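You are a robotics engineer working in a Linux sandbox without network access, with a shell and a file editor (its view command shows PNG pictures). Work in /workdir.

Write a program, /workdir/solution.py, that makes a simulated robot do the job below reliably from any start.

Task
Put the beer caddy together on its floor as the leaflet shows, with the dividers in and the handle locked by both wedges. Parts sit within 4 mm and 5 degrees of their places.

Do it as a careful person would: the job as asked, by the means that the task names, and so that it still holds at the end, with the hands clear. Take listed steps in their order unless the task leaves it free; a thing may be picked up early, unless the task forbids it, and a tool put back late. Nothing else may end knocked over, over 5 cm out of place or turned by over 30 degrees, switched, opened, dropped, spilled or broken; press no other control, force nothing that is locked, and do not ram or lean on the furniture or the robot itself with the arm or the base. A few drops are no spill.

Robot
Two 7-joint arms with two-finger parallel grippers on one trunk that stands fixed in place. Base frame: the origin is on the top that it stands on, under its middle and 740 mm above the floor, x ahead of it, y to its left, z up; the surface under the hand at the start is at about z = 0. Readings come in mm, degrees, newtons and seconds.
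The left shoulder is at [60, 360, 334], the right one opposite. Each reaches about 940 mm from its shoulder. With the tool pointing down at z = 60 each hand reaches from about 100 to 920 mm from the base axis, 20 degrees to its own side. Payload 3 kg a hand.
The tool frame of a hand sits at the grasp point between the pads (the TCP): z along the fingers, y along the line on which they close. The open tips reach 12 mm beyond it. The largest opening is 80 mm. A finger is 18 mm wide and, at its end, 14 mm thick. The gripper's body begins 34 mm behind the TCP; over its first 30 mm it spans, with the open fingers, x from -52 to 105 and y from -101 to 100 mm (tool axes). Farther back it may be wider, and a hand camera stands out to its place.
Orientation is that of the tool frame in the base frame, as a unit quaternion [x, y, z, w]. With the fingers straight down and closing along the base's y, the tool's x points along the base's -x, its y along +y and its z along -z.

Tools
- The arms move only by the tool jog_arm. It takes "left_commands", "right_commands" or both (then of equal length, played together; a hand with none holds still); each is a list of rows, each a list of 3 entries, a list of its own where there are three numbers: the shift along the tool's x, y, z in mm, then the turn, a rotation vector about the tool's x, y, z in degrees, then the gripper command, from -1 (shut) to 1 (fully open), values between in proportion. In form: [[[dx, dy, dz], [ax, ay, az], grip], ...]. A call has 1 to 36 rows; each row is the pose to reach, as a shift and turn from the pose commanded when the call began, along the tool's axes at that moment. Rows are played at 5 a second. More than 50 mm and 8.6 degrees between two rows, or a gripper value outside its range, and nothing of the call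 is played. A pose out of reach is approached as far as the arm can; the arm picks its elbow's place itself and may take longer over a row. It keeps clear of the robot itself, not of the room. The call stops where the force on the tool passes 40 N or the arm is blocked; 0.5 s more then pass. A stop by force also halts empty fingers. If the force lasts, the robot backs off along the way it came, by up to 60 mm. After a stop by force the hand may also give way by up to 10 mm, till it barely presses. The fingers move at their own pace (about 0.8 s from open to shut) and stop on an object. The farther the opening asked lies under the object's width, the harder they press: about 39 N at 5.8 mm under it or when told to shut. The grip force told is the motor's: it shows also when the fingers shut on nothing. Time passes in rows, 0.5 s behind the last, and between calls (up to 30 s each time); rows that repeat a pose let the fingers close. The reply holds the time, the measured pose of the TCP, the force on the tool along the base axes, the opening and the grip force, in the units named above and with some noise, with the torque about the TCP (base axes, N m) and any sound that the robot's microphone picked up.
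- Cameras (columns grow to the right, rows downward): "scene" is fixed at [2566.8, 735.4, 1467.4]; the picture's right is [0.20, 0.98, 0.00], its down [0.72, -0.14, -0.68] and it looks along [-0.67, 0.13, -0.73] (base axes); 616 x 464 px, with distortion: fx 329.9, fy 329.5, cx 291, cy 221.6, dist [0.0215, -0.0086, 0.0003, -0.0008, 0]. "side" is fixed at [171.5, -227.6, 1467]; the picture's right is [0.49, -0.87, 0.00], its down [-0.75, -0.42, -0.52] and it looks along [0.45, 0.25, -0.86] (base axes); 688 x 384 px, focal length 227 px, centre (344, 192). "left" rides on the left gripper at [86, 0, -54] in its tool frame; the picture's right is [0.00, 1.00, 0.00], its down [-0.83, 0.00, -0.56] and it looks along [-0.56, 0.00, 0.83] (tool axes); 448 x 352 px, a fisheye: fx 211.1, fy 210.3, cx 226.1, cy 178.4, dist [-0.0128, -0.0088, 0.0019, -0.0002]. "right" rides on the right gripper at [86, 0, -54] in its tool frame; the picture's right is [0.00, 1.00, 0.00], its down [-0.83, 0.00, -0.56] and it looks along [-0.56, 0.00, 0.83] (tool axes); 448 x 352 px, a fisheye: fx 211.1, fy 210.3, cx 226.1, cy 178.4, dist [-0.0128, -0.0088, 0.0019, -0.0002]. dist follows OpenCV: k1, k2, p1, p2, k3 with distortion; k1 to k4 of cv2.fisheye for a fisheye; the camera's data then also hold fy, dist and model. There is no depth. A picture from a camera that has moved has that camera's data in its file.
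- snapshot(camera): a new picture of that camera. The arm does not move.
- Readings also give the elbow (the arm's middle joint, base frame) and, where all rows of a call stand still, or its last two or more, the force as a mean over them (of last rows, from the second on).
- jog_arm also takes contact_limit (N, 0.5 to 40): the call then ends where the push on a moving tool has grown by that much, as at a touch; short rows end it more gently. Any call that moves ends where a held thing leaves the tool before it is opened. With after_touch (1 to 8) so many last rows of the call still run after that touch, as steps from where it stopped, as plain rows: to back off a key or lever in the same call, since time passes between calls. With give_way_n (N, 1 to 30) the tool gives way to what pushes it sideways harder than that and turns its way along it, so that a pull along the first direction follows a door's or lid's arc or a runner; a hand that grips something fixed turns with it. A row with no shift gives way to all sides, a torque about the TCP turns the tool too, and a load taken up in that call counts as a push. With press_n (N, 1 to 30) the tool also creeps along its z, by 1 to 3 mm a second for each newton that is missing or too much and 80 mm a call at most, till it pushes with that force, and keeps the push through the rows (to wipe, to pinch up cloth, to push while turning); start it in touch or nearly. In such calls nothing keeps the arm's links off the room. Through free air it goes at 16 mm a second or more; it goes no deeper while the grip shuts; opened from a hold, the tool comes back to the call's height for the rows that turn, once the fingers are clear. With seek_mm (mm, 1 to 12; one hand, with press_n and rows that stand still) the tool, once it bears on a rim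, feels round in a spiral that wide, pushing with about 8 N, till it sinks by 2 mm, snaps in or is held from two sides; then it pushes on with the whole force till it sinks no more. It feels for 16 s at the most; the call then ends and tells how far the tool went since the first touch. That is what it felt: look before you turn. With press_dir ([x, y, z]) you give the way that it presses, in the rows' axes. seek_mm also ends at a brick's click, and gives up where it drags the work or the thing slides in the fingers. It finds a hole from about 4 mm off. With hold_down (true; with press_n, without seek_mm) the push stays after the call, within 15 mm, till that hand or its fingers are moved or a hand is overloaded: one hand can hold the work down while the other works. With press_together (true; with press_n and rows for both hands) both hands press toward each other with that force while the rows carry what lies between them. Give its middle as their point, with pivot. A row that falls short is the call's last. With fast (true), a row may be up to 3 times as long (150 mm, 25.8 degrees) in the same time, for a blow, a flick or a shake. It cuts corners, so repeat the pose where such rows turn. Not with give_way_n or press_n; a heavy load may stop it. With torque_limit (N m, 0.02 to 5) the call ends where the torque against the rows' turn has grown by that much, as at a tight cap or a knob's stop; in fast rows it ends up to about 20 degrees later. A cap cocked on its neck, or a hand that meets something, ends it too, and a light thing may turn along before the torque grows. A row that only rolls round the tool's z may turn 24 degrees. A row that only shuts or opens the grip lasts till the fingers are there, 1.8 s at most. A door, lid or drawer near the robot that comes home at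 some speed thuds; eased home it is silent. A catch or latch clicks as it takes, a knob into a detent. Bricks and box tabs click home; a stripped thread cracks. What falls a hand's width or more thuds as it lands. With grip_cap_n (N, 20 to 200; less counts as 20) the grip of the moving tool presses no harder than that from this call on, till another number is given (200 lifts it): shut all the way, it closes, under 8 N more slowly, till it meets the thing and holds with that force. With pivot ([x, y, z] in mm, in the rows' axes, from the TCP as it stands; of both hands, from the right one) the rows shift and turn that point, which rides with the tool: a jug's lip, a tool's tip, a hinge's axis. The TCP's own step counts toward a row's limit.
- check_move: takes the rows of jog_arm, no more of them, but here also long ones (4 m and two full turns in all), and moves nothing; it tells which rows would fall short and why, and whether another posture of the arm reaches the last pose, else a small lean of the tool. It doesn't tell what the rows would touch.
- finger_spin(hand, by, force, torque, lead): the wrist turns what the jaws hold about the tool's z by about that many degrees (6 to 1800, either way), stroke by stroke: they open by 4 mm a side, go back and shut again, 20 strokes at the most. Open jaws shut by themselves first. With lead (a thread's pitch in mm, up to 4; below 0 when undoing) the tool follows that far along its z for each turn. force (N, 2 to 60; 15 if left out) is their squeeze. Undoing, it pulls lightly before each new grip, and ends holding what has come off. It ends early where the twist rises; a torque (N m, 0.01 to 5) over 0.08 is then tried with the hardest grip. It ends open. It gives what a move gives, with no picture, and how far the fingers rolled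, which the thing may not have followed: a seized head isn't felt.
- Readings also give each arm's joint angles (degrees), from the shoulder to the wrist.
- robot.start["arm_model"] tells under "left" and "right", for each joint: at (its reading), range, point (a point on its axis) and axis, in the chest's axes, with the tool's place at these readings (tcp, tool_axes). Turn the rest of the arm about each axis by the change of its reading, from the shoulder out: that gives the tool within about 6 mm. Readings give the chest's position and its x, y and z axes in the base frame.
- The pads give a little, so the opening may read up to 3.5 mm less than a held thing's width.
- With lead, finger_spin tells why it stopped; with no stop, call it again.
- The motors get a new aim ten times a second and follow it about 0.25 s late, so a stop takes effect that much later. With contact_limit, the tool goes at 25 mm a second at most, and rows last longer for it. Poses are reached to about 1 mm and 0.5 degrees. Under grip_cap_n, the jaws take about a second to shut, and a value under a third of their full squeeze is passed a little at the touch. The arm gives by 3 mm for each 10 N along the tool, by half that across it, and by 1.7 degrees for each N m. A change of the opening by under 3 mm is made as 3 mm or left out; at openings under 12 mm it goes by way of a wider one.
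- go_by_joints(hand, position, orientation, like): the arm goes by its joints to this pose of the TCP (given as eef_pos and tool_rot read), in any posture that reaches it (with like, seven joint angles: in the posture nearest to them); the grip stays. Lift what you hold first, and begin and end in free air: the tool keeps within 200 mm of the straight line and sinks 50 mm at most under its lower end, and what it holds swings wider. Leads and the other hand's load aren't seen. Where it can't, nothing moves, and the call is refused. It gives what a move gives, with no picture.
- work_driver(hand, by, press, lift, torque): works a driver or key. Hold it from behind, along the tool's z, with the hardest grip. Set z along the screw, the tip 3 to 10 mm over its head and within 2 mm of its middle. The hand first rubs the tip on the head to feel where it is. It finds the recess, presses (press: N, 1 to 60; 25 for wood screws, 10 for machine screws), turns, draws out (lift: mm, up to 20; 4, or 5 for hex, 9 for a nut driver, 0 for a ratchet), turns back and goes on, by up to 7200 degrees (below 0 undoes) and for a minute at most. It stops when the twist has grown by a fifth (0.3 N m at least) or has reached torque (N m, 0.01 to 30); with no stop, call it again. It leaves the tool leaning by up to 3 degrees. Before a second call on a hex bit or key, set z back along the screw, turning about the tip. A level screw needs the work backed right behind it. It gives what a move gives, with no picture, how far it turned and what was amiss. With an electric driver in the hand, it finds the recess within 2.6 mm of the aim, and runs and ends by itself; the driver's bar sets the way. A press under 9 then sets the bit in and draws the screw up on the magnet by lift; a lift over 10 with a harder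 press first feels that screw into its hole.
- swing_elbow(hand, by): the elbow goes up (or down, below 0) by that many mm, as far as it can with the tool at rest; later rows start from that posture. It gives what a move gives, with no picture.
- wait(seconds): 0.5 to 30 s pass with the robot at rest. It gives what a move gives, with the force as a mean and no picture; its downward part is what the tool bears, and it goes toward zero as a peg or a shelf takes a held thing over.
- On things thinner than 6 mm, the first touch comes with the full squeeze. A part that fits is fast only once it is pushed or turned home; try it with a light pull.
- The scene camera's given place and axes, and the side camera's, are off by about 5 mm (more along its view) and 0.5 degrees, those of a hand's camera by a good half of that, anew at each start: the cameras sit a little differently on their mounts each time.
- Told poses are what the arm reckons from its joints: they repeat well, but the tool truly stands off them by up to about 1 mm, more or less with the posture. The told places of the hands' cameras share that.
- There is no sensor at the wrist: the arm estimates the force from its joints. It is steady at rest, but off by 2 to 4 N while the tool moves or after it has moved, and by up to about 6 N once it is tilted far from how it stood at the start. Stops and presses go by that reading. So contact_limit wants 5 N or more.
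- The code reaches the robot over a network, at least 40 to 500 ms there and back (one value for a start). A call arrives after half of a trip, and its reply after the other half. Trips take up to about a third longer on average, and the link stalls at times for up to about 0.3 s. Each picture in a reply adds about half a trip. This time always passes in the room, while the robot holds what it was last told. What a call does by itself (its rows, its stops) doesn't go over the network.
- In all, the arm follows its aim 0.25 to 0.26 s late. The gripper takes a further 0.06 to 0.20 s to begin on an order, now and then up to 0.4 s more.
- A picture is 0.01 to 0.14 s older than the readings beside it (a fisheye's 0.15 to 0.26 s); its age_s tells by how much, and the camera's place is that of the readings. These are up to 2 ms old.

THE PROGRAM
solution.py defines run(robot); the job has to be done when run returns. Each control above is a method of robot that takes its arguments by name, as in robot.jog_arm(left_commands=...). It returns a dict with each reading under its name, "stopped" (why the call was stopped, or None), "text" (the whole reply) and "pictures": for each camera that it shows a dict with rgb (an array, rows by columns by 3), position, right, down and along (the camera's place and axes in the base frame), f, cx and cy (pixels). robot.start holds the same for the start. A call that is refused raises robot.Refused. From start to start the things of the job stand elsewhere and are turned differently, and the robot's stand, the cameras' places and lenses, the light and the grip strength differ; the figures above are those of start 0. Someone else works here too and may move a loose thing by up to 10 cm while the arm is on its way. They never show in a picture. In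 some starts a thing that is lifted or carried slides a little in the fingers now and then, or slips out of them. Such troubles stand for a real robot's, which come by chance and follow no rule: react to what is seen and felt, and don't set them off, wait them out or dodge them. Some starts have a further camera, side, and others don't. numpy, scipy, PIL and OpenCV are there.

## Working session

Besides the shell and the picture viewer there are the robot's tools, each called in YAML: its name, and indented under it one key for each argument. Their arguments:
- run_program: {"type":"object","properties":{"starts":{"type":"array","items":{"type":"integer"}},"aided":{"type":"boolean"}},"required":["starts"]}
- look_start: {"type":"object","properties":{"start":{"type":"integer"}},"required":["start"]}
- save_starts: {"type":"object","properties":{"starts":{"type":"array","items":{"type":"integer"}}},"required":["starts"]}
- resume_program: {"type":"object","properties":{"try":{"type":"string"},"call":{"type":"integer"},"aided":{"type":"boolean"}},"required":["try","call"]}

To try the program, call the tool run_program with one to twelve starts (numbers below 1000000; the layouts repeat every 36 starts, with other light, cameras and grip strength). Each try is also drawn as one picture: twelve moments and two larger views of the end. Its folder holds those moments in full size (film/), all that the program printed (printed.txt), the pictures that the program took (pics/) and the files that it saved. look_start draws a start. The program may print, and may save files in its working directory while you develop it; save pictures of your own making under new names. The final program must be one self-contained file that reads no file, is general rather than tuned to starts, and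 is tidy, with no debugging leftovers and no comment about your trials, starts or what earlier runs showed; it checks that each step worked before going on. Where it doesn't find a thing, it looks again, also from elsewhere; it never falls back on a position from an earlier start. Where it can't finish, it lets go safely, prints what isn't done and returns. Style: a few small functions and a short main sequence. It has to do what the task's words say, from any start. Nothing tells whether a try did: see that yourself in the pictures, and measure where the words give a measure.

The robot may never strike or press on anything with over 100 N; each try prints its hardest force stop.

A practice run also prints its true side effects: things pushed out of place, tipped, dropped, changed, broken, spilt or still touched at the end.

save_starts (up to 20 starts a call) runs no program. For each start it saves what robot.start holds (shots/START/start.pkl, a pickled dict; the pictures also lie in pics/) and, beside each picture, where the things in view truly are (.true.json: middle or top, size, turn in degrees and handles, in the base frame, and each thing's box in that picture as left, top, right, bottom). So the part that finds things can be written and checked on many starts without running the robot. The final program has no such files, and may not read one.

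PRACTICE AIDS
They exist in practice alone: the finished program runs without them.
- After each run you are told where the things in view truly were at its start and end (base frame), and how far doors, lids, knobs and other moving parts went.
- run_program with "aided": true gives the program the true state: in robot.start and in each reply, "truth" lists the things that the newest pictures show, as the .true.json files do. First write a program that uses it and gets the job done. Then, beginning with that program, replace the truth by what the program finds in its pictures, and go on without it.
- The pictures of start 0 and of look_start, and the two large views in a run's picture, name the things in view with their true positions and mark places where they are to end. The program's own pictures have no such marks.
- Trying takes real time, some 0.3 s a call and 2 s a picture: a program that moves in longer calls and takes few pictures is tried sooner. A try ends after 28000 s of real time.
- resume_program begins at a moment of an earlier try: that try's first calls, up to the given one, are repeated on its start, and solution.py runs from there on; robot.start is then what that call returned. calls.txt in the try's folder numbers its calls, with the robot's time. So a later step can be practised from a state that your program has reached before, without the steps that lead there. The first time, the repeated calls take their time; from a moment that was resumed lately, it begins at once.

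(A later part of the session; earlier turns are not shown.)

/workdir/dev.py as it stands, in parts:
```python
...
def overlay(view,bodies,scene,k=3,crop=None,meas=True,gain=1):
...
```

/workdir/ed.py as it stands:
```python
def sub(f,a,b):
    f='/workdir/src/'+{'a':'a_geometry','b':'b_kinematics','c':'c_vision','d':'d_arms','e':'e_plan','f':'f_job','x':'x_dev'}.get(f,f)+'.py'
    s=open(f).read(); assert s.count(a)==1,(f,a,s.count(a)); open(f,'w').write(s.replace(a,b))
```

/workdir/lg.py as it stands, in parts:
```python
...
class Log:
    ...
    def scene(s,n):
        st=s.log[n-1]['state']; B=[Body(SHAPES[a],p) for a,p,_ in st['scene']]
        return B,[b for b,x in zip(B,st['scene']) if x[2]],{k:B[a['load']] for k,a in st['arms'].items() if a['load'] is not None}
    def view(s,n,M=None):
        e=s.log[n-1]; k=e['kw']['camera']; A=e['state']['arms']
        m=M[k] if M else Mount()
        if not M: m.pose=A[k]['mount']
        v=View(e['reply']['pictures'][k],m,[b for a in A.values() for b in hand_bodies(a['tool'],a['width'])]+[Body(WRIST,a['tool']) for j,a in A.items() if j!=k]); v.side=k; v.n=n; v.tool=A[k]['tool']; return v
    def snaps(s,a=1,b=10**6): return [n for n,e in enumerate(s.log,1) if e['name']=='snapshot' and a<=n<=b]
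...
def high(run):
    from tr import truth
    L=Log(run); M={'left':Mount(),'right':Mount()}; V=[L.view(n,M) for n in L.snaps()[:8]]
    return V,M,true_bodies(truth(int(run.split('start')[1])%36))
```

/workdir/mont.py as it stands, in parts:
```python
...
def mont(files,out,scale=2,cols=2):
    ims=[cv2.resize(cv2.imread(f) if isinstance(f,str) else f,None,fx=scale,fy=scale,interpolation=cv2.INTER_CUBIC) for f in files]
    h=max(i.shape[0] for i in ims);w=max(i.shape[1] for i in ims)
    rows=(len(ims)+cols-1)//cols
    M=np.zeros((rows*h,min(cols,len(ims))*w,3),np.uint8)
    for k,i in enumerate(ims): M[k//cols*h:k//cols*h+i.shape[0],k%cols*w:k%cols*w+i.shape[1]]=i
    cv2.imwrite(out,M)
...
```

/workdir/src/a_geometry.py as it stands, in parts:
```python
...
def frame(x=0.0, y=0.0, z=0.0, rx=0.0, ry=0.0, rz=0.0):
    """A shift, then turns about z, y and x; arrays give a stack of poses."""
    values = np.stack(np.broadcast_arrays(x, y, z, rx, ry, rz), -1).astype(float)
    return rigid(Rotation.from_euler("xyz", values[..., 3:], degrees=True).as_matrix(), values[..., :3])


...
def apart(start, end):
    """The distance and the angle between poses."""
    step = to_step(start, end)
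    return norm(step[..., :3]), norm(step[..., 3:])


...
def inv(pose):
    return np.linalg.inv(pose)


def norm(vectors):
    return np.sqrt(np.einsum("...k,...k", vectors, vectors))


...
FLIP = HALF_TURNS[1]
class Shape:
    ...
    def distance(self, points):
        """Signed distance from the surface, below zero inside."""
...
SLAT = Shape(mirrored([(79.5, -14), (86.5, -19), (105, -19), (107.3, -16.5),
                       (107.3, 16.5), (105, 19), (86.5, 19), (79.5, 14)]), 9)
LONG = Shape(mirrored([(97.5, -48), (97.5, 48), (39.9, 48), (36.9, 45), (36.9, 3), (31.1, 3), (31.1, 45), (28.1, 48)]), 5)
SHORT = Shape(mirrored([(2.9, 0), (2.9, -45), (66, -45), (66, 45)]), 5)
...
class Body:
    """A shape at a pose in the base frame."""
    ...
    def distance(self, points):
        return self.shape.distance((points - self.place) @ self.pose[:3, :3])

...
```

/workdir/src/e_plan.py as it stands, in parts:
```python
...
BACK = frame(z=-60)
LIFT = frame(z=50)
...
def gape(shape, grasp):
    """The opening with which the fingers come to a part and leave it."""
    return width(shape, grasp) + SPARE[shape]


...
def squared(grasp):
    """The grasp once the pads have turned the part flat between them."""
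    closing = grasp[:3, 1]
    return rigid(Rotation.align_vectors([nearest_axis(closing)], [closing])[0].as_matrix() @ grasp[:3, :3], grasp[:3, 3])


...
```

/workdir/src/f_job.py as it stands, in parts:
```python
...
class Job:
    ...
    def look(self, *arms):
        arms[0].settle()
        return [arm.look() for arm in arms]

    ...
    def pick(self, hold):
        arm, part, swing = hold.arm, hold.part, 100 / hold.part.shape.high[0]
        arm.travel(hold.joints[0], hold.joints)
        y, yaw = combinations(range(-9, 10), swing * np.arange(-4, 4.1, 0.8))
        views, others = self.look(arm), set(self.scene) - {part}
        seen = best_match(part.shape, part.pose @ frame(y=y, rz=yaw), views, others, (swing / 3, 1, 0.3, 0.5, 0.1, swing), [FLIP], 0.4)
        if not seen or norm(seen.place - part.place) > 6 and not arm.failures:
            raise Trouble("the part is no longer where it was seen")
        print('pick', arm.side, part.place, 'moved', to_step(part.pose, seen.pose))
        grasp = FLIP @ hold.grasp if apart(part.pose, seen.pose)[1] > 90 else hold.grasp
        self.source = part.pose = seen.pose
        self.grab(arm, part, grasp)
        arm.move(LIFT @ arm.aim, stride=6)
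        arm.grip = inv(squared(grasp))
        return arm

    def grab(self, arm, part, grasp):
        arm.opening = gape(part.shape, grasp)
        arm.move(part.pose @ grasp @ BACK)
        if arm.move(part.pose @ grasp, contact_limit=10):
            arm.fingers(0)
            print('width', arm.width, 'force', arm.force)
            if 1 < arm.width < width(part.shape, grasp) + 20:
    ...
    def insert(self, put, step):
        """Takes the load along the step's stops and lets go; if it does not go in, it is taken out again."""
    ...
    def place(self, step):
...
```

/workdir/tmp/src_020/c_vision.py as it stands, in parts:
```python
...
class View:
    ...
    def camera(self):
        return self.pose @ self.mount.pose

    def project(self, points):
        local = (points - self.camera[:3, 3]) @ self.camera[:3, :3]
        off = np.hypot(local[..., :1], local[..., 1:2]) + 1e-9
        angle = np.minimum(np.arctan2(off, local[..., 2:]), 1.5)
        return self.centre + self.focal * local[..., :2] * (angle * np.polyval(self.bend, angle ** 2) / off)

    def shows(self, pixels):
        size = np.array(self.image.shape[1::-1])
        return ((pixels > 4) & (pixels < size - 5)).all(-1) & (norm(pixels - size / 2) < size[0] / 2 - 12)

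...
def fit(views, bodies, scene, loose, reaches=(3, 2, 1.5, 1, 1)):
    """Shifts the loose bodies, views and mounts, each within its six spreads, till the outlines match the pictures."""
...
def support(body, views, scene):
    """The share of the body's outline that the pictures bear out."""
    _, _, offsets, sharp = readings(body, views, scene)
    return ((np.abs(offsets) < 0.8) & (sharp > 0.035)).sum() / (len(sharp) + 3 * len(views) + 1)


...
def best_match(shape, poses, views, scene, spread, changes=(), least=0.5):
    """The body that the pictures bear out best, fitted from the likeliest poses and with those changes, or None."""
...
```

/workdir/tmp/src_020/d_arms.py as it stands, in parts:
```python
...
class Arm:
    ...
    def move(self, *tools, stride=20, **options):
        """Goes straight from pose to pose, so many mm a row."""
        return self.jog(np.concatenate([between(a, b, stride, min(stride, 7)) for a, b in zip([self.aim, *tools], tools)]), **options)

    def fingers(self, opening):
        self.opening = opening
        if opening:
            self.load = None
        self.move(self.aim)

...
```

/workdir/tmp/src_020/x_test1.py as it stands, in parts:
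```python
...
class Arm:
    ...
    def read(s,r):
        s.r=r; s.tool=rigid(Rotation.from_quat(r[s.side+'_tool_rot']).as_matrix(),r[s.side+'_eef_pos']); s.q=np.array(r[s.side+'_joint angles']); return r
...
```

```bash
cd /workdir && python dg.py '021*'; cat p.sh
```

```text
021_start23 [4@244] RRR [5@306] #312t !!the fingers missed the part #390t [7@454] RR [8@515] placed0.76[1,10,0,-10,0,0] [10@612] #620 stopped in row 9 (right hand): the held thing left the tool; the comma !!the part slipped out of the fingers !!no short divider is in sight !!no short divider is in sight !!no short divider is in sight !!no short divider is in sight !!Stopped because no short divider is in s
021_start31 [2@144] #179t [3@188] hand0.76[0,0,5,0,-11,0] lag25.1 [4@251] RRR [5@313] R [10@567] hand0.83[-1,0,-4,0,1,0] [11@621] lag0.1sw[11, 10] lag-0.4sw[11, 9] lag-0.1sw[11, 0] lag-0.5sw[11, 1] [12@667] centre 0.7 [2.2 0.0] #707t pressed [-2.7 0.0 2.3] -0.0 [13@709] centre 0.7 [1.1 0.6] placed0.67[1,0,0,0,-3,0] #749t pressed [1.0 0.0 0.5] 0.9 centre 0.7 [1.1 0.0]
021_start32 [4@244] RR #295t [5@304] R [8@475] #499t lag108.5 #505t lag112.1 [11@625] lag0.3sw[9, 8] lag0.5sw[9, 8] lag0.3sw[9, 1] [12@672] centre -0.0 [6.1 0.0] slid [ 1.2 -2.9 0.2] 0.0 centre -0.7 [-0.6 -8.3] slid [ 1.2 -2.1 -0.5] 0.0 centre 3.5 [ 0.6 -3.3] slid [ 1.5 -2.9 -0.7] 0.0 centre -0.0 [-0.6 0.0] #758t pressed [ 0.0 -2.9 2.3] -0.4 [13@760] centre -0.0 [0.0 0.0] #800t pressed [-0.2 0.2 3.7] -0.4 centre -0.7 [-0.6 0.0]
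021_start33 [3@188] RRRR [4@253] RRRR [5@316] R [6@374] #421t [8@485] placed0.78[1,10,0,-10,0,0] [12@682] centre 0.7 [-0.6 0.6] R #724t pressed [-1.6 -0.9 1.6] 0.3 [13@726] centre 2.1 [-0.6 1.7] slid [-0.5 -0.4 -1.2] 0.0 centre 0.0 [1.7 1.1] placed0.66[1,1,3,-2,0,0] #782t pressed [0.1 0.3 1.1] -0.2 centre 0.7 [1.1 1.1]
021_start34 [3@188] RRR [4@251] RRR [7@424] RR [8@485] lag4.7 placed0.73[1,10,0,-10,0,0] [9@535] placed0.76[0,0,29,0,2,0] #596t pressed [ 0.8 -0.5 -0.4] -0.5 [10@598] hand0.72[5,2,-1,0,-2,0] [11@657] lag0.0sw[8, 8] lag0.5sw[9, 8] [12@704] centre 0.7 [4.4 1.1] slid [-0.2 -0.4 -1.3] 0.0 centre -0.0 [-1.1 0.6] #760t pressed [-0.4 0.3 2.1] -0.1 [13@762] centre -0.0 [-1.1 1.1] #801t pressed [ 0.0 -2.1 1.3] -0.4 centre -0.0 [-0.6 1.1]
021_start35 [3@188] RRR [4@251] RRR [5@313] #320t !!the fingers missed the part #357t !!the fingers missed the part #393t !!the fingers missed the part #430t !!the fingers missed the part #468t !!the fingers missed the part !!Stopped because the fingers missed the p
#!/bin/bash
# p.sh RUN FROMSTEP [lines]
sed -n "/== step $2 /,\$p" runs/$1/printed.txt | grep -v "^again" | sed 's/the force on the tool changed by as much as was asked.*/touch/; s/; the commanded pose.*//' | cut -c1-190 | head -${3:-30}
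```

```bash
cd /workdir && ./p.sh 021_start35 5 30; python lg.py 021_start35 316 324; python lg.py 021_start35 356 358; python lg.py 021_start35 392 394;  python lg.py 021_start35 429 431; python lg.py 021_start35 467 469; ./p.sh 021_start23 5 8; python lg.py 021_start23 310 314; cat t_v.py t_z.py
```

```text
== step 5 slat call 313 clock 563.4 cpu 128
[0.9, 0.9] pick right [283.7 -75.2  19.3] moved [-0.2 -1.1  0.1 -0.1  0.0  0.0]
  #320 stopped in row 4 (right hand): touch
TROUBLE the fingers missed the part
[0.9, 0.9] pick right [282.6 -75.2  19.4] moved [-0.2  0.3  0.1  0.0  0.0 -0.0]
  #357 stopped in row 3 (right hand): touch
TROUBLE the fingers missed the part
[0.65, 0.65, 0.6] pick right [282.9 -74.9  19.5] moved [-0.1 -3.4 -0.1 -0.0  0.0 -2.4]
  #393 stopped in row 3 (right hand): touch
TROUBLE the fingers missed the part
[0.89, 0.89, 0.89] [0.9, 0.9] pick right [283.8 -75.5  20.3] moved [ 0.2  1.0  0.0 -0.0 -0.0 -0.1]
  #430 stopped in row 4 (right hand): touch
TROUBLE the fingers missed the part
[0.67, 0.67, 0.58] pick right [282.8 -75.5  20.4] moved [ 0.0 -1.2 -0.1  0.0 -0.0 -0.2]
  #468 stopped in row 4 (right hand): touch
TROUBLE the fingers missed the part
Stopped because the fingers missed the part. Not done: slat, slat, slat, long divider, short divider, short divider, handle, wedge, wedge.
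cpu 176 
----------------------------------------------------------------------------------------------------------------------------------------------------------------------------------------------
316 go/swing/go_by_joints r 577.6 [266.6  22.   74.9] q [ 78  24 -10 128 -16  60 -20] F [ 1.3  0.7 -2. ] w 80.0 0.1 
317 pick/look/settle r 578.9 [266.7  21.9  74.7] q [ 78  24 -10 128 -16  60 -20] F [ 0.7  0.3 -2. ] w 80.0 0.2 
318 snap right
319 grab/move/jog r 580.7 [265.3  21.8  74.4] q [ 78  24 -10 128 -16  60 -20] F [-0.1 -2.2 -2.4] w 22.3 0.1 
320 grab/move/jog r 584.0 [271.   -7.3  31.2] q [ 76  28 -10 132 -18  52 -19] F [ 0.  -2.3  0.3] w 22.3 0.8 stopped in row 4 (right hand): the force
321 fingers/move/jog r 584.9 [271.   -7.2  31.3] q [ 76  28 -10 132 -18  52 -19] F [ 0.3 -2.3  0.1] w 22.4 0.7 
322 let_go/move/jog r 586.6 [264.6  25.4  80.8] q [ 77  24  -8 127 -16  61 -20] F [ 0.6 -2.6 -3.8] w 22.3 0.0 
323 fingers/move/jog r 588.0 [264.7  25.8  81.2] q [ 77  24  -8 127 -16  61 -20] F [ 1.4 -1.6 -2.3] w 80.0 0.0 
324 fingers/move/jog l 589.7 [453.8 360.3 819.2] q [  1 -40  -1 105  -1  60 -45] F [-1.  -1.8  0.4] w 79.7 0.1 
356 grab/move/jog r 652.0 [265.7  21.5  75. ] q [ 78  24  -9 128 -16  60 -20] F [ 1.3 -0.3 -3.6] w 22.0 0.1 
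357 grab/move/jog r 655.2 [271.2  -8.   31.9] q [ 76  28 -10 132 -18  52 -19] F [-0.4 -1.4 -1. ] w 22.0 0.8 stopped in row 3 (right hand): the force
358 fingers/move/jog r 656.1 [271.2  -8.   32. ] q [ 76  28 -10 132 -18  52 -19] F [-0.6 -1.7 -1. ] w 22.0 0.4 
392 grab/move/jog r 719.8 [266.4  22.1  74.5] q [  29   31   39  125  -38   70 -182] F [ 1.5 -0.9  0.6] w 21.8 0.1 
393 grab/move/jog r 723.1 [270.4  -7.5  31.7] q [  28   34   36  129  -43   64 -180] F [ 2.4 -0.8  0.2] w 21.8 0.0 stopped in row 3 (right hand): the force
394 fingers/move/jog r 724.0 [270.4  -7.5  31.7] q [  28   34   36  129  -43   64 -180] F [ 2.8 -0.8 -0.3] w 21.8 0.0 
429 grab/move/jog r 796.2 [265.5  21.7  75.4] q [ 78  24  -9 128 -16  60 -20] F [ 1.  -1.8 -1.2] w 22.4 0.1 
430 grab/move/jog r 799.5 [271.3  -7.8  31.7] q [ 76  28 -10 132 -18  52 -19] F [ 2.  -0.3 -1.8] w 22.4 0.2 stopped in row 4 (right hand): the force
431 fingers/move/jog r 800.4 [271.2  -7.8  31.8] q [ 76  28 -10 132 -18  52 -19] F [ 2.2 -0.2 -1.9] w 22.4 0.2 
467 grab/move/jog r 869.1 [268.2  22.1  75.2] q [  27   32   41  126  -40   70 -183] F [ 0.8 -2.  -0.5] w 22.3 0.1 
468 grab/move/jog r 872.4 [272.9  -8.   31.9] q [  26   35   38  129  -45   65 -180] F [ 0.6  0.8 -0.8] w 22.3 0.1 stopped in row 4 (right hand): the force
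469 fingers/move/jog r 873.4 [272.9  -7.9  31.9] q [  26   35   38  129  -45   65 -180] F [ 0.7  0.7 -1.1] w 22.3 0.0 
== step 5 slat call 306 clock 688.4 cpu 263
[0.44, 0.44, 0.43] pick right [ 819.4 -109.9   23.7] moved [-0.0 -4.6  0.1 -0.0 -0.0  2.7]
  #312 stopped in row 3 (right hand): touch
TROUBLE the fingers missed the part
[0.58, 0.58, 0.56] pick left [ 781.5 -109.9   23.6] moved [-0.0 -0.6  0.1  0.0  0.0  0.1]
width 8.7 force [-3.1  1.8  3.3]
in hand 0.78 [ 0.2 -0.6  0.2  0.0 -0.1  0.0] 0.0
width 8.7 force [ 0.3 -1.9 -1.1]
310 snap right
311 grab/move/jog r 706.2 [ 830.  -238.8   85.2] q [  -9   65   20   58   19   61 -102] F [ 0.  -0.5 -0.7] w 21.6 0.0 
312 grab/move/jog r 709.3 [ 829.6 -216.8   54.6] q [  -7   69   20   56   19   59 -102] F [-2.1 -0.8  0.1] w 21.6 0.0 stopped in row 3 (right hand): the force
313 fingers/move/jog r 710.5 [ 828.8 -217.2   54.6] q [  -7   69   20   56   19   59 -102] F [-0.8 -1.2 -0.6] w 21.6 0.2 
314 let_go/move/jog r 712.7 [ 830.3 -252.2  103. ] q [ -11   64   20   59   19   62 -102] F [ 1.2  2.2 -3.5] w 21.6 0.1 
from lg import *
ims=[]
for spec in sys.argv[2:]:
    run,ns=spec.split(':'); L=Log(run)
    for n in map(int,ns.split(',')):
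        for m in L.snaps(1,n)[-2:]:
            v=L.view(m); B,built,loads=L.scene(m); print(run,m,v.side)
            ims.append(overlay(v,list(loads.values())+built,B,k=2)[:640])
mont(ims,'tmp/m.png',float(sys.argv[1]),2)
# t_z.py SHAPE K SIZE RUN:n,n  -> zoomed raw + overlay around the nearest/held body
from lg import *
ims=[]; sh=SHAPES[sys.argv[1]]; k=int(sys.argv[2]); S=int(sys.argv[3])
for spec in sys.argv[4:]:
    run,ns=spec.split(':'); L=Log(run)
    for n in map(int,ns.split(',')):
        v=L.view(n); m=next(j for j in range(n,len(L.log)+1) if L.log[j-1]['name']!='snapshot' or j==len(L.log)); B,built,loads=L.scene(m)
        b=min((b for b in B if b.shape is sh),key=lambda b:(b not in loads.values(),norm(b.place-v.tool[:3,3])))
        c=v.project(b.place).astype(int).clip(S,(448-S,352-S)); crop=(c[0]-S,c[1]-S,c[0]+S,c[1]+S)
        ims+=[overlay(v,[],B,k,crop),overlay(v,[b]+built,B,k,crop)]; print(n,round(support(b,[v],B),2),len(v.edges(b,B)))
mont(ims,'tmp/m.png',1,4)
```

```bash
cd /workdir && cat t_pv.py; cat lg.py; python - <<'E'
import sys
sys.argv=['x']
from lg import *
L=Log('021_start35')
ims=[]
for n in (318,391):
    v=L.view(n); B,built,loads=L.scene(n+1)
    ims.append(overlay(v,[],B,k=2))
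ns=[n for n in range(1,60) if L.log[n-1]['name']=='snapshot']
print(ns)
for n in ns:
    v=L.view(n); p=np.array([283,-40,20.]); c=v.project(p)
    print(n,v.side,c.round(),norm(v.camera[:3,3]-p).round())
mont(ims,'tmp/m.png',1,2)
E
```

```text
from lg import *
ims=[]
for spec in sys.argv[1:]:
    run,k=spec.split(':'); L=Log(run); k=int(k)
    own=np.cumsum(['reply' in e for e in L.log])
    for n in L.snaps():
        if 'pick' in L.log[n-1]['where'] and L.marks[k][0]<own[n-1]<=L.marks.get(k+1,(1e9,))[0]:
            v=L.view(n); B,built,_=L.scene(n+1); b=min((b for b in B if b.shape is STEPS[k].shape),key=lambda b:b.distance(v.tool[:3]@(0,0,60,1))); print(n,b.place)
            ims.append(overlay(v,[b],B,1,gain=1.2))
mont(ims,'tmp/m.png',1,3)
from dev import *
SHAPES = dict(FLOOR=FLOOR, LEAFLET=LEAFLET, PANEL=PANEL, SLAT=SLAT, LONG=LONG, SHORT=SHORT, HANDLE=HANDLE, WEDGE=WEDGE)
class Log:
    def __init__(s,run):
        s.dir=glob.glob(f'/workdir/runs/{run}')[0]; d=pickle.load(open(s.dir+'/log.pkl','rb')); s.log=d['log']; s.marks=d['marks']
    def scene(s,n):
        st=s.log[n-1]['state']; B=[Body(SHAPES[a],p) for a,p,_ in st['scene']]
        return B,[b for b,x in zip(B,st['scene']) if x[2]],{k:B[a['load']] for k,a in st['arms'].items() if a['load'] is not None}
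    def view(s,n,M=None):
        e=s.log[n-1]; k=e['kw']['camera']; A=e['state']['arms']
        m=M[k] if M else Mount()
        if not M: m.pose=A[k]['mount']
        v=View(e['reply']['pictures'][k],m,[b for a in A.values() for b in hand_bodies(a['tool'],a['width'])]+[Body(WRIST,a['tool']) for j,a in A.items() if j!=k]); v.side=k; v.n=n; v.tool=A[k]['tool']; return v
    def snaps(s,a=1,b=10**6): return [n for n,e in enumerate(s.log,1) if e['name']=='snapshot' and a<=n<=b]
    def show(s,a,b):
        for n in range(a,min(b,len(s.log))+1):
            e=s.log[n-1]; r=e.get('reply',{}); kw=e['kw']
            if e['name']=='snapshot': print(n,'snap',kw['camera']); continue
            k=kw.get('hand') or ('left' if 'left_commands' in kw else 'right')
            if not r: print(n,e['name'],'REFUSED',np.round(kw.get('like',0))); continue
            print(n,'/'.join(e['where'][-3:]),k[0],r['clock'],np.round(r[k+'_eef_pos'],1),'q',np.round(r[k+'_joint angles']).astype(int),'F',np.array(r[k+'_contact_force']),'w',r[k+'_grip_width'],r[k+'_finger_force'],(r['stopped'] or '')[:40])
if __name__=='__main__':
    Log(sys.argv[1]).show(int(sys.argv[2]),int(sys.argv[3]))
def high(run):
    from tr import truth
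    L=Log(run); M={'left':Mount(),'right':Mount()}; V=[L.view(n,M) for n in L.snaps()[:8]]
    return V,M,true_bodies(truth(int(run.split('start')[1])%36))
[4, 5, 9, 12, 15, 20, 23, 26, 32, 35, 38, 44, 47, 50, 56]
4 left [179. -18.] 530.0
5 right [377.  43.] 626.0
9 left [83.  3.] 526.0
12 left [184. 103.] 441.0
15 left [171. 191.] 519.0
20 right [203. 119.] 458.0
23 right [367.   6.] 564.0
26 right [128. -66.] 538.0
32 left [105. 254.] 411.0
35 left [26. 86.] 346.0
38 left [253. -99.] 319.0
44 right [369. 253.] 443.0
47 right [358. -62.] 332.0
50 right [38. 76.] 315.0
56 right [245. 320.] 365.0
```

View /workdir/tmp/m.png

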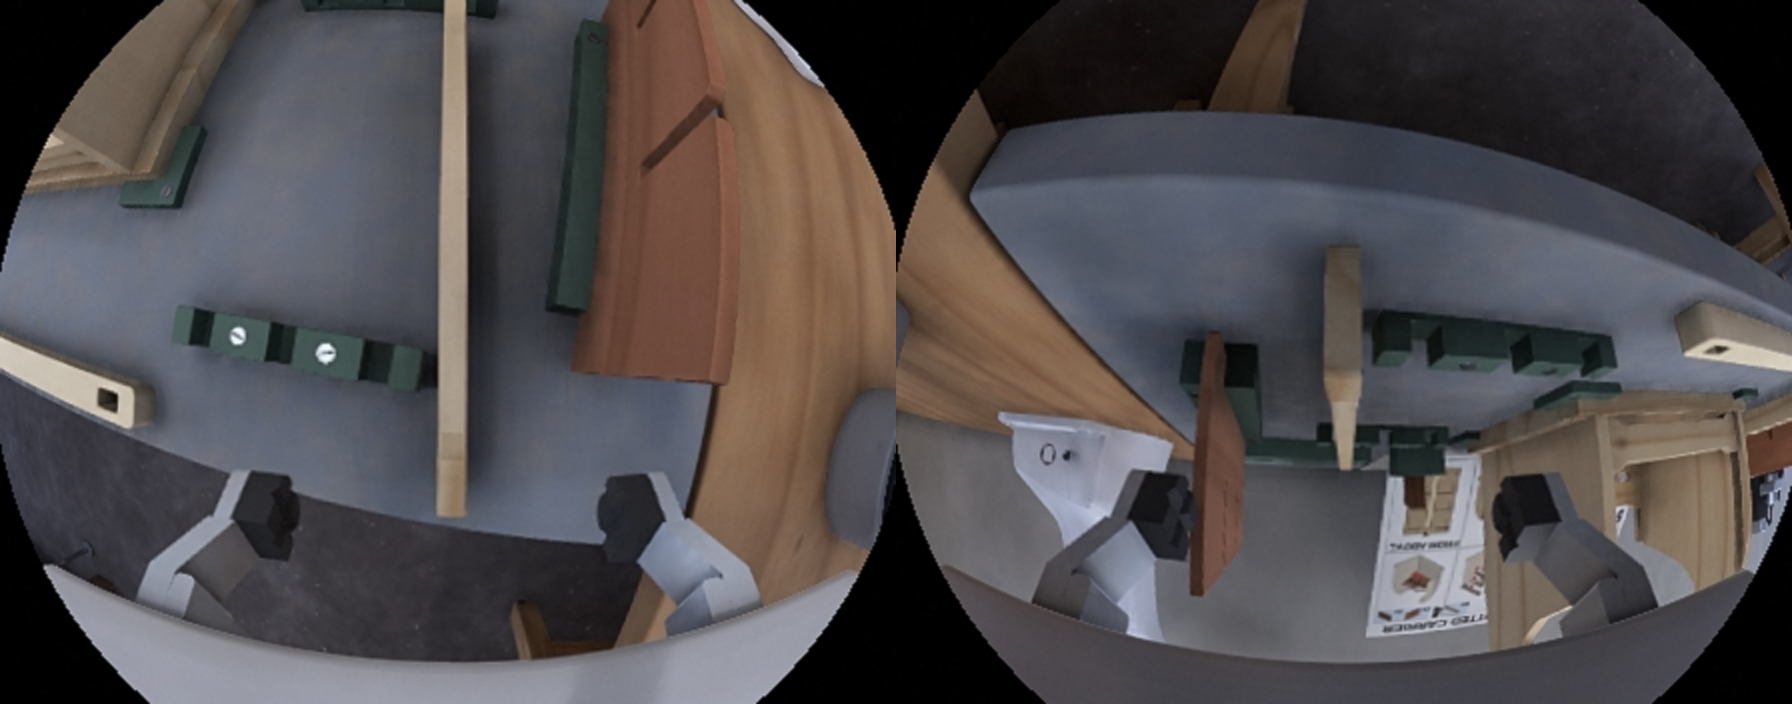

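```bash
cd /workdir && python - <<'E'
import glob,re
for d in sorted(glob.glob('runs/*')):
    step=None
    try: T=open(d+'/printed.txt').read().split('\n')
    except: continue
    last=None
    for l in T:
        if m:=re.match(r'== step (\S+) (.*) call',l): step=m[1],m[2]
        if 'pick ' in l: last=l[l.index('pick'):][:40]
        if 'held thing left' in l: print(d,step,last,l[:60], 'heard' in l and l[l.index('heard'):][:40])
E
ls runs | wc -l; python lg.py 021_start23 612 624; ./p.sh 021_start23 10 8; ls runs/021_start23/film
```

```text
runs/009_start2 ('0', 'end panel') pick right [ 847.6 -299.7  146.6] suppor   #40 stopped (right hand): the held thing left the tool; th False
runs/013_start0 ('6', 'slat') pick left [ 744.3 -111.1   23.3] support   #398 stopped in row 8 (left hand): the held thing left the False
runs/014_start2 ('1', 'end panel') pick left [ 269.7 -299.5  145.5] support   #88 stopped in row 7 (left hand): the held thing left the  False
runs/015_start4 ('1', 'end panel') pick left [ 270.1 -300.1  145.7] moved [   #94 stopped in row 7 (left hand): the held thing left the  False
runs/017_start10 ('1', 'end panel') pick left [ 270.3 -299.4  145.7] moved [   #115 stopped in row 9 (left hand): the held thing left the False
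runs/017_start12 ('6', 'slat') pick right [ 819.1 -110.3   23.9] moved    #431 stopped in row 7 (right hand): the held thing left th False
runs/017_start12 ('7', 'slat') pick right [ 818.4 -114.1   23.7] moved    #698 heard: thud stopped (right hand): the held thing left heard: thud stopped (right hand): the he
runs/017_start15 ('4', 'slat') pick left [ 743.3 -110.2   23.3] moved [   #292 stopped in row 8 (left hand): the held thing left the False
runs/017_start15 ('5', 'slat') pick left [ 781.1 -110.2   23.5] moved [   #386 stopped in row 8 (left hand): the held thing left the False
runs/017_start15 ('5', 'slat') pick left [ 781.9 -110.1   23.5] moved [   #425 stopped in row 7 (left hand): the held thing left the False
runs/019_start22 ('-1', 'handle') pick left [562.5 -34.6   9.0] moved [ 0.   #60 stopped in row 7 (left hand): the held thing left the  False
runs/019_start22 ('6', 'slat') pick right [ 819.0 -110.6   23.7] moved    #432 stopped (right hand): the held thing left the tool; t False
runs/019_start54 ('7', 'slat') pick right [ 819.5 -212.0   23.8] moved    #641 stopped in row 8 (right hand): the held thing left th False
runs/020_start23 ('12', 'wedge') pick left [ 389.9 -284.8   35.9] moved [   #770 heard: thud stopped in row 1 (left hand): the held th heard: thud stopped in row 1 (left hand)
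runs/020_start27 ('10', 'short divider') pick right [ 915.3 -128.9   48.5] moved    #616 stopped in row 7 (right hand): the held thing left th False
runs/020_start27 ('13', 'wedge') pick right [ 730.5 -284.7   36.0] moved    #880 stopped in row 8 (right hand): the held thing left th False
runs/020_start30 ('7', 'slat') pick left [ 271.7 -144.0   19.3] moved [   #442 stopped (left hand): the held thing left the tool; th False
runs/021_start23 ('10', 'short divider') pick right [ 921.6 -130.7   48.3] moved    #620 stopped in row 9 (right hand): the held thing left th False
62
612 snap left
613 go/swing/go_by_joints r 1382.6 [ 660.3 -291.   485.6] q [-17   0  14 103  38  70 -24] F [ 1.2  0.6 -3.2] w 79.8 0.0 
614 go/swing/go_by_joints r 1385.6 [ 894.9 -219.6  126. ] q [-10  63  27  67  28  26  54] F [ 1.4  0.6 -0.9] w 79.8 0.1 
615 pick/look/settle r 1387.1 [ 894.9 -219.8  126.2] q [-10  63  27  68  28  26  53] F [ 1.4  0.7 -0.9] w 79.8 0.0 
616 snap right
617 grab/move/jog r 1389.7 [ 896.5 -218.9  127.2] q [-10  63  26  67  28  26  55] F [ 0.4 -0.9 -1.4] w 34.5 0.2 
618 grab/move/jog r 1393.1 [ 922.9 -185.5   84.5] q [-1 78 23 44 24 32 60] F [ 0.   1.3 -3.4] w 34.5 0.0 
619 fingers/move/jog r 1394.5 [ 921.3 -185.4   85.7] q [-2 77 23 45 24 33 61] F [-7.7 -0.2 -0.3] w 16.8 23.4 
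620 pick/move/jog r 1397.4 [ 922.9 -185.8  135. ] q [-3 70 22 51 25 32 62] F [-0.3  1.2 -1. ] w 0.0 16.8 stopped in row 9 (right hand): the held 
621 fingers/move/jog l 1399.4 [518.4 -75.5 300.7] q [ 34   9  10 117   0  38  -7] F [0.7 1.2 0.1] w 79.5 0.0 
622 go/swing/go_by_joints l 1402.8 [430.3 224.9 819.5] q [ 20 -40   0 105   0  60 -45] F [-3.4  0.   3.2] w 79.5 0.2 
623 fingers/move/jog l 1404.7 [428.9 226.  819.6] q [ 20 -40   0 105   0  60 -45] F [-2.8 -0.8  3.2] w 79.5 0.1 
624 fingers/move/jog r 1406.3 [ 923.  -185.8  135. ] q [-3 70 22 51 25 32 62] F [-0.3  1.  -1.2] w 24.9 0.0 
== step 10 short divider call 612 clock 1370.6 cpu 388
[0.59, 0.55, 0.53] pick right [ 921.6 -130.7   48.3] moved [  0.1  -1.4   0.3  -0.0  -1.1 179.3]
width 16.8 force [-7.7 -0.2 -0.3]
  #620 stopped in row 9 (right hand): the held thing left the tool
TROUBLE the part slipped out of the fingers
[0.2, 0.16, 0.14] [0.14, 0.12, 0.11] TROUBLE no short divider is in sight
[0.15, 0.14, 0.13] [0.18, 0.13, 0.13] TROUBLE no short divider is in sight
[0.16, 0.16, 0.09] [0.6, 0.57, 0.54] [0.16, 0.15, 0.15] TROUBLE no short divider is in sight
00_0s.png
01_38s.png
02_115s.png
03_201s.png
04_281s.png
05_399s.png
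06_622s.png
07_869s.png
08_1073s.png
09_1293s.png
10_1594s.png
11_1861s.png
```

```bash
cd /workdir && python - <<'E'
import sys
sys.argv=['x']
from lg import *
L=Log('021_start23')
ims=[]
p=np.array([940,-173,21.])
for n in L.snaps(621,680):
    v=L.view(n); c=v.project(p)
    if v.shows(c) and norm(v.camera[:3,3]-p)<520:
        print(n,v.side,c.round(),norm(v.camera[:3,3]-p).round())
        S=60; c=c.astype(int).clip(S,(448-S,352-S)); ims.append(overlay(v,[],[],4,(c[0]-S,c[1]-S,c[0]+S,c[1]+S),gain=1.4))
mont(ims,'tmp/m.png',1,3)
E
```

```text
655 left [398. 172.] 517.0
663 right [ 24. 190.] 458.0
671 right [432. 175.] 499.0
```

View /workdir/tmp/m.png

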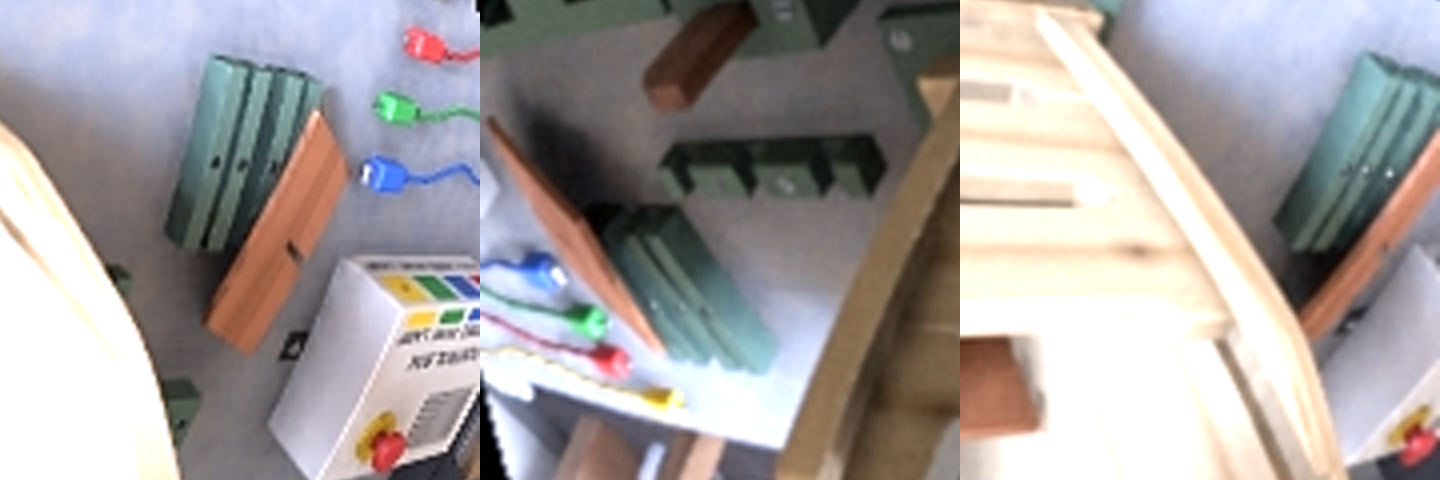

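View /workdir/runs/021_start23/film.png

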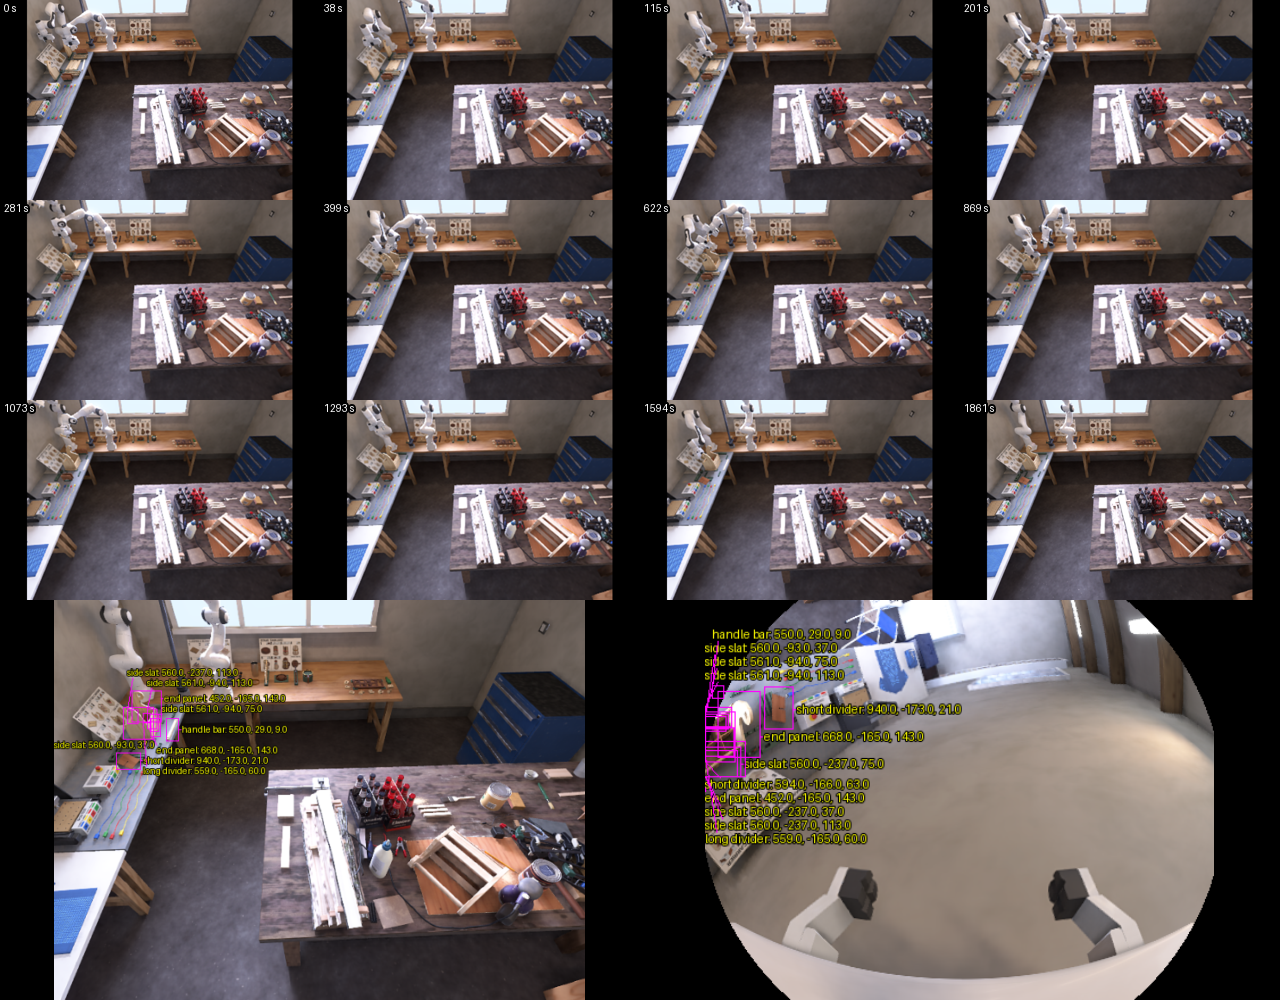

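```bash
cd /workdir && cat > t_pk.py <<'E'
from lg import *
import io,contextlib
XS={SLAT:[300,338,376,744,782,820],SHORT:[875,921],LONG:[225]}
YS={SLAT:-110,SHORT:-130,LONG:-120}
rows=[]
for d in sorted(sum((glob.glob('runs/'+g) for g in sys.argv[1:]),[])):
    run=d.split('/')[-1]; L=Log(run)
    for n in L.snaps():
        if 'pick' not in L.log[n-1]['where']: continue
        v=L.view(n); B,built,_=L.scene(n); b=min((b for b in B if b not in built),key=lambda b:b.distance(v.tool[:3]@(0,0,60,1)))
        if b.shape not in XS: continue
        x=min(XS[b.shape],key=lambda x:abs(x-b.place[0])); dy=round((built[0].place[1]+165)/50)*50
        if abs(x-b.place[0])>7 or abs(b.place[1]-YS[b.shape]-dy)>5 or abs(b.pose[0,0])>.06: continue
        after=L.scene(n+1)[0][B.index(b)]
        g=v.tool[:3]@(0,0,60,1)
        def err(p):
            loc=(g-p[:3,3])@p[:3,:3]; loc[1]=0
            return (p[:3]@np.r_[loc,1])[0]-x
        near=Body(b.shape,b.pose); others=set(B)-{b}; sw=100/b.shape.high[0]
        fit([v],[near],others,{near:(sw/3,1,.3,.5,.1,sw)},(2,1.5,1))
        rows.append((x,err(b.pose),err(after.pose),err(near.pose),support(after,[v],others),support(near,[v],others)))
        if max(abs(rows[-1][2]),abs(rows[-1][3]))>2.5: print(run,n,np.round(rows[-1],2).tolist())
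R=np.array(rows)
for x in np.unique(R[:,0]):
    r=R[R[:,0]==x]; print(x,len(r),'rms',np.sqrt((r[:,1:4]**2).mean(0)).round(1),'max',np.abs(r[:,1:4]).max(0).round(1),'support min',r[:,4:].min(0).round(2))
E
python t_pk.py '019*' '020*' '021*'
```

```text
019_start16 492 [225.0, 5.0, 0.5, 5.14, 0.7, 0.41]
019_start19 488 [225.0, 4.24, 4.24, 2.68, 0.1, 0.34]
019_start19 520 [225.0, 4.26, -1.99, 2.62, 0.78, 0.35]
019_start19 560 [875.0, -1.05, 2.69, -1.81, 0.55, 0.74]
019_start54 732 [225.0, -2.23, -6.87, -1.52, 0.38, 0.23]
020_start27 612 [921.0, -4.58, -0.09, -5.11, 0.79, 0.31]
020_start27 647 [921.0, 1.89, 8.17, 3.7, 0.65, 0.52]
020_start27 684 [921.0, 6.28, 3.63, 7.25, 0.44, 0.31]
020_start30 533 [225.0, 3.43, 0.36, 4.95, 0.72, 0.41]
021_start23 310 [820.0, -0.8, 8.25, -0.81, 0.44, 0.4]
021_start23 575 [875.0, 0.66, -4.09, -0.11, 0.46, 0.74]
021_start31 488 [225.0, 4.3, 0.44, 5.01, 0.82, 0.34]
021_start32 535 [875.0, -0.25, -4.96, -0.67, 0.69, 0.77]
225.0 17 rms [2.4 2.1 2.4] max [5.  6.9 5.1] support min [0.1  0.23]
300.0 11 rms [0.5 1.2 1.2] max [0.9 2.5 2.5] support min [0.6 0.6]
338.0 18 rms [0.5 1.2 1.1] max [0.9 2.3 2.2] support min [0.85 0.85]
376.0 18 rms [0.4 1.2 1.2] max [0.9 2.3 2.3] support min [0.82 0.82]
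744.0 18 rms [0.6 0.5 0.5] max [1.4 1.1 1.1] support min [0.85 0.85]
782.0 17 rms [0.6 1.  1. ] max [1.4 1.7 1.7] support min [0.58 0.58]
820.0 20 rms [1.2 2.1 0.9] max [2.  8.3 1.8] support min [0.06 0.32]
875.0 14 rms [0.6 2.  0.9] max [1.2 5.  1.8] support min [0.46 0.63]
921.0 16 rms [2.1 2.6 2.7] max [6.3 8.2 7.2] support min [0.44 0.31]
```

```bash
cd /workdir && rm -rf tmp/src_021 && cp -r src tmp/src_021 && python - <<'E'
from ed import sub
sub('f', '''        views, others = self.look(arm), set(self.scene) - {part}
        seen = best_match(part.shape, part.pose @ frame(y=y, rz=yaw), views, others, (swing / 3, 1, 0.3, 0.5, 0.1, swing), [FLIP], 0.4)
        if not seen or norm(seen.place - part.place) > 6 and not arm.failures:
''', '''        views, others, spread = self.look(arm), set(self.scene) - {part}, (swing / 3, 1, 0.3, 0.5, 0.1, swing)
        seen = best_match(part.shape, part.pose[None], views, others, spread, [FLIP], -1)
        share = support(seen, views, others)
        seen = best_match(part.shape, part.pose @ frame(y=y, rz=yaw), views, others, spread, [FLIP], share + 0.1) or seen
        if support(seen, views, others) < 0.4 - 0.03 * arm.failures or norm(seen.place - part.place) > 6 and not arm.failures:
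''')
sub('f', '''        arm.move(LIFT @ arm.aim, stride=6)
        arm.grip = inv(squared(grasp))
        return arm

    def grab(self, arm, part, grasp):
        arm.opening = gape(part.shape, grasp)
        arm.move(part.pose @ grasp @ BACK)
        if arm.move(part.pose @ grasp, contact_limit=10):
            arm.fingers(0)
''', '''        arm.grip = inv(squared(inv(self.source) @ arm.aim))
        arm.move(LIFT @ arm.aim, stride=6)
        return arm

    def grab(self, arm, part, grasp):
        """Shuts the fingers on a part; if their tips meet a rack on the last few mm, they take it that much higher."""
        arm.opening, tool = gape(part.shape, grasp), part.pose @ grasp
        arm.move(tool @ BACK)
        if not arm.move(tool, contact_limit=10):
            arm.move(arm.aim @ frame(z=-1.5))
        if apart(tool, arm.aim)[0] < 11:
            arm.fingers(0)
''')
E
grep -n "def grab" -A16 src/f_job.py; python - <<'E'
import sys
sys.argv=['x']; sys.path.insert(0,'/workdir')
from lg import *
L=Log('021_start35')
for n in (320,357,393,430,468):
    a=L.log[n-1]['state']['arms']['right']['aim']; b=L.log[n]['state']['arms']['right']['aim']; print(60-apart(a,b)[0])
E
python build.py 0 14
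```

```text
186:    def grab(self, arm, part, grasp):
187-        """Shuts the fingers on a part; if their tips meet a rack on the last few mm, they take it that much higher."""
188-        arm.opening, tool = gape(part.shape, grasp), part.pose @ grasp
189-        arm.move(tool @ BACK)
190-        if not arm.move(tool, contact_limit=10):
191-            arm.move(arm.aim @ frame(z=-1.5))
192-        if apart(tool, arm.aim)[0] < 11:
193-            arm.fingers(0)
194-            print('width', arm.width, 'force', arm.force)
195-            if 1 < arm.width < width(part.shape, grasp) + 20:
196-                return arm.hold(part)
197-        self.let_go(arm, part)
198-        raise Trouble("the fingers missed the part")
199-
200-    def let_go(self, arm, part, *way):
201-        arm.fingers(gape(part.shape, inv(part.pose) @ arm.tool))
202-        arm.move(*way or [arm.aim @ BACK], stride=12)
7.499999999999986
7.462686567164191
7.7000000000000455
7.052980132450315
6.9999999999999645
```

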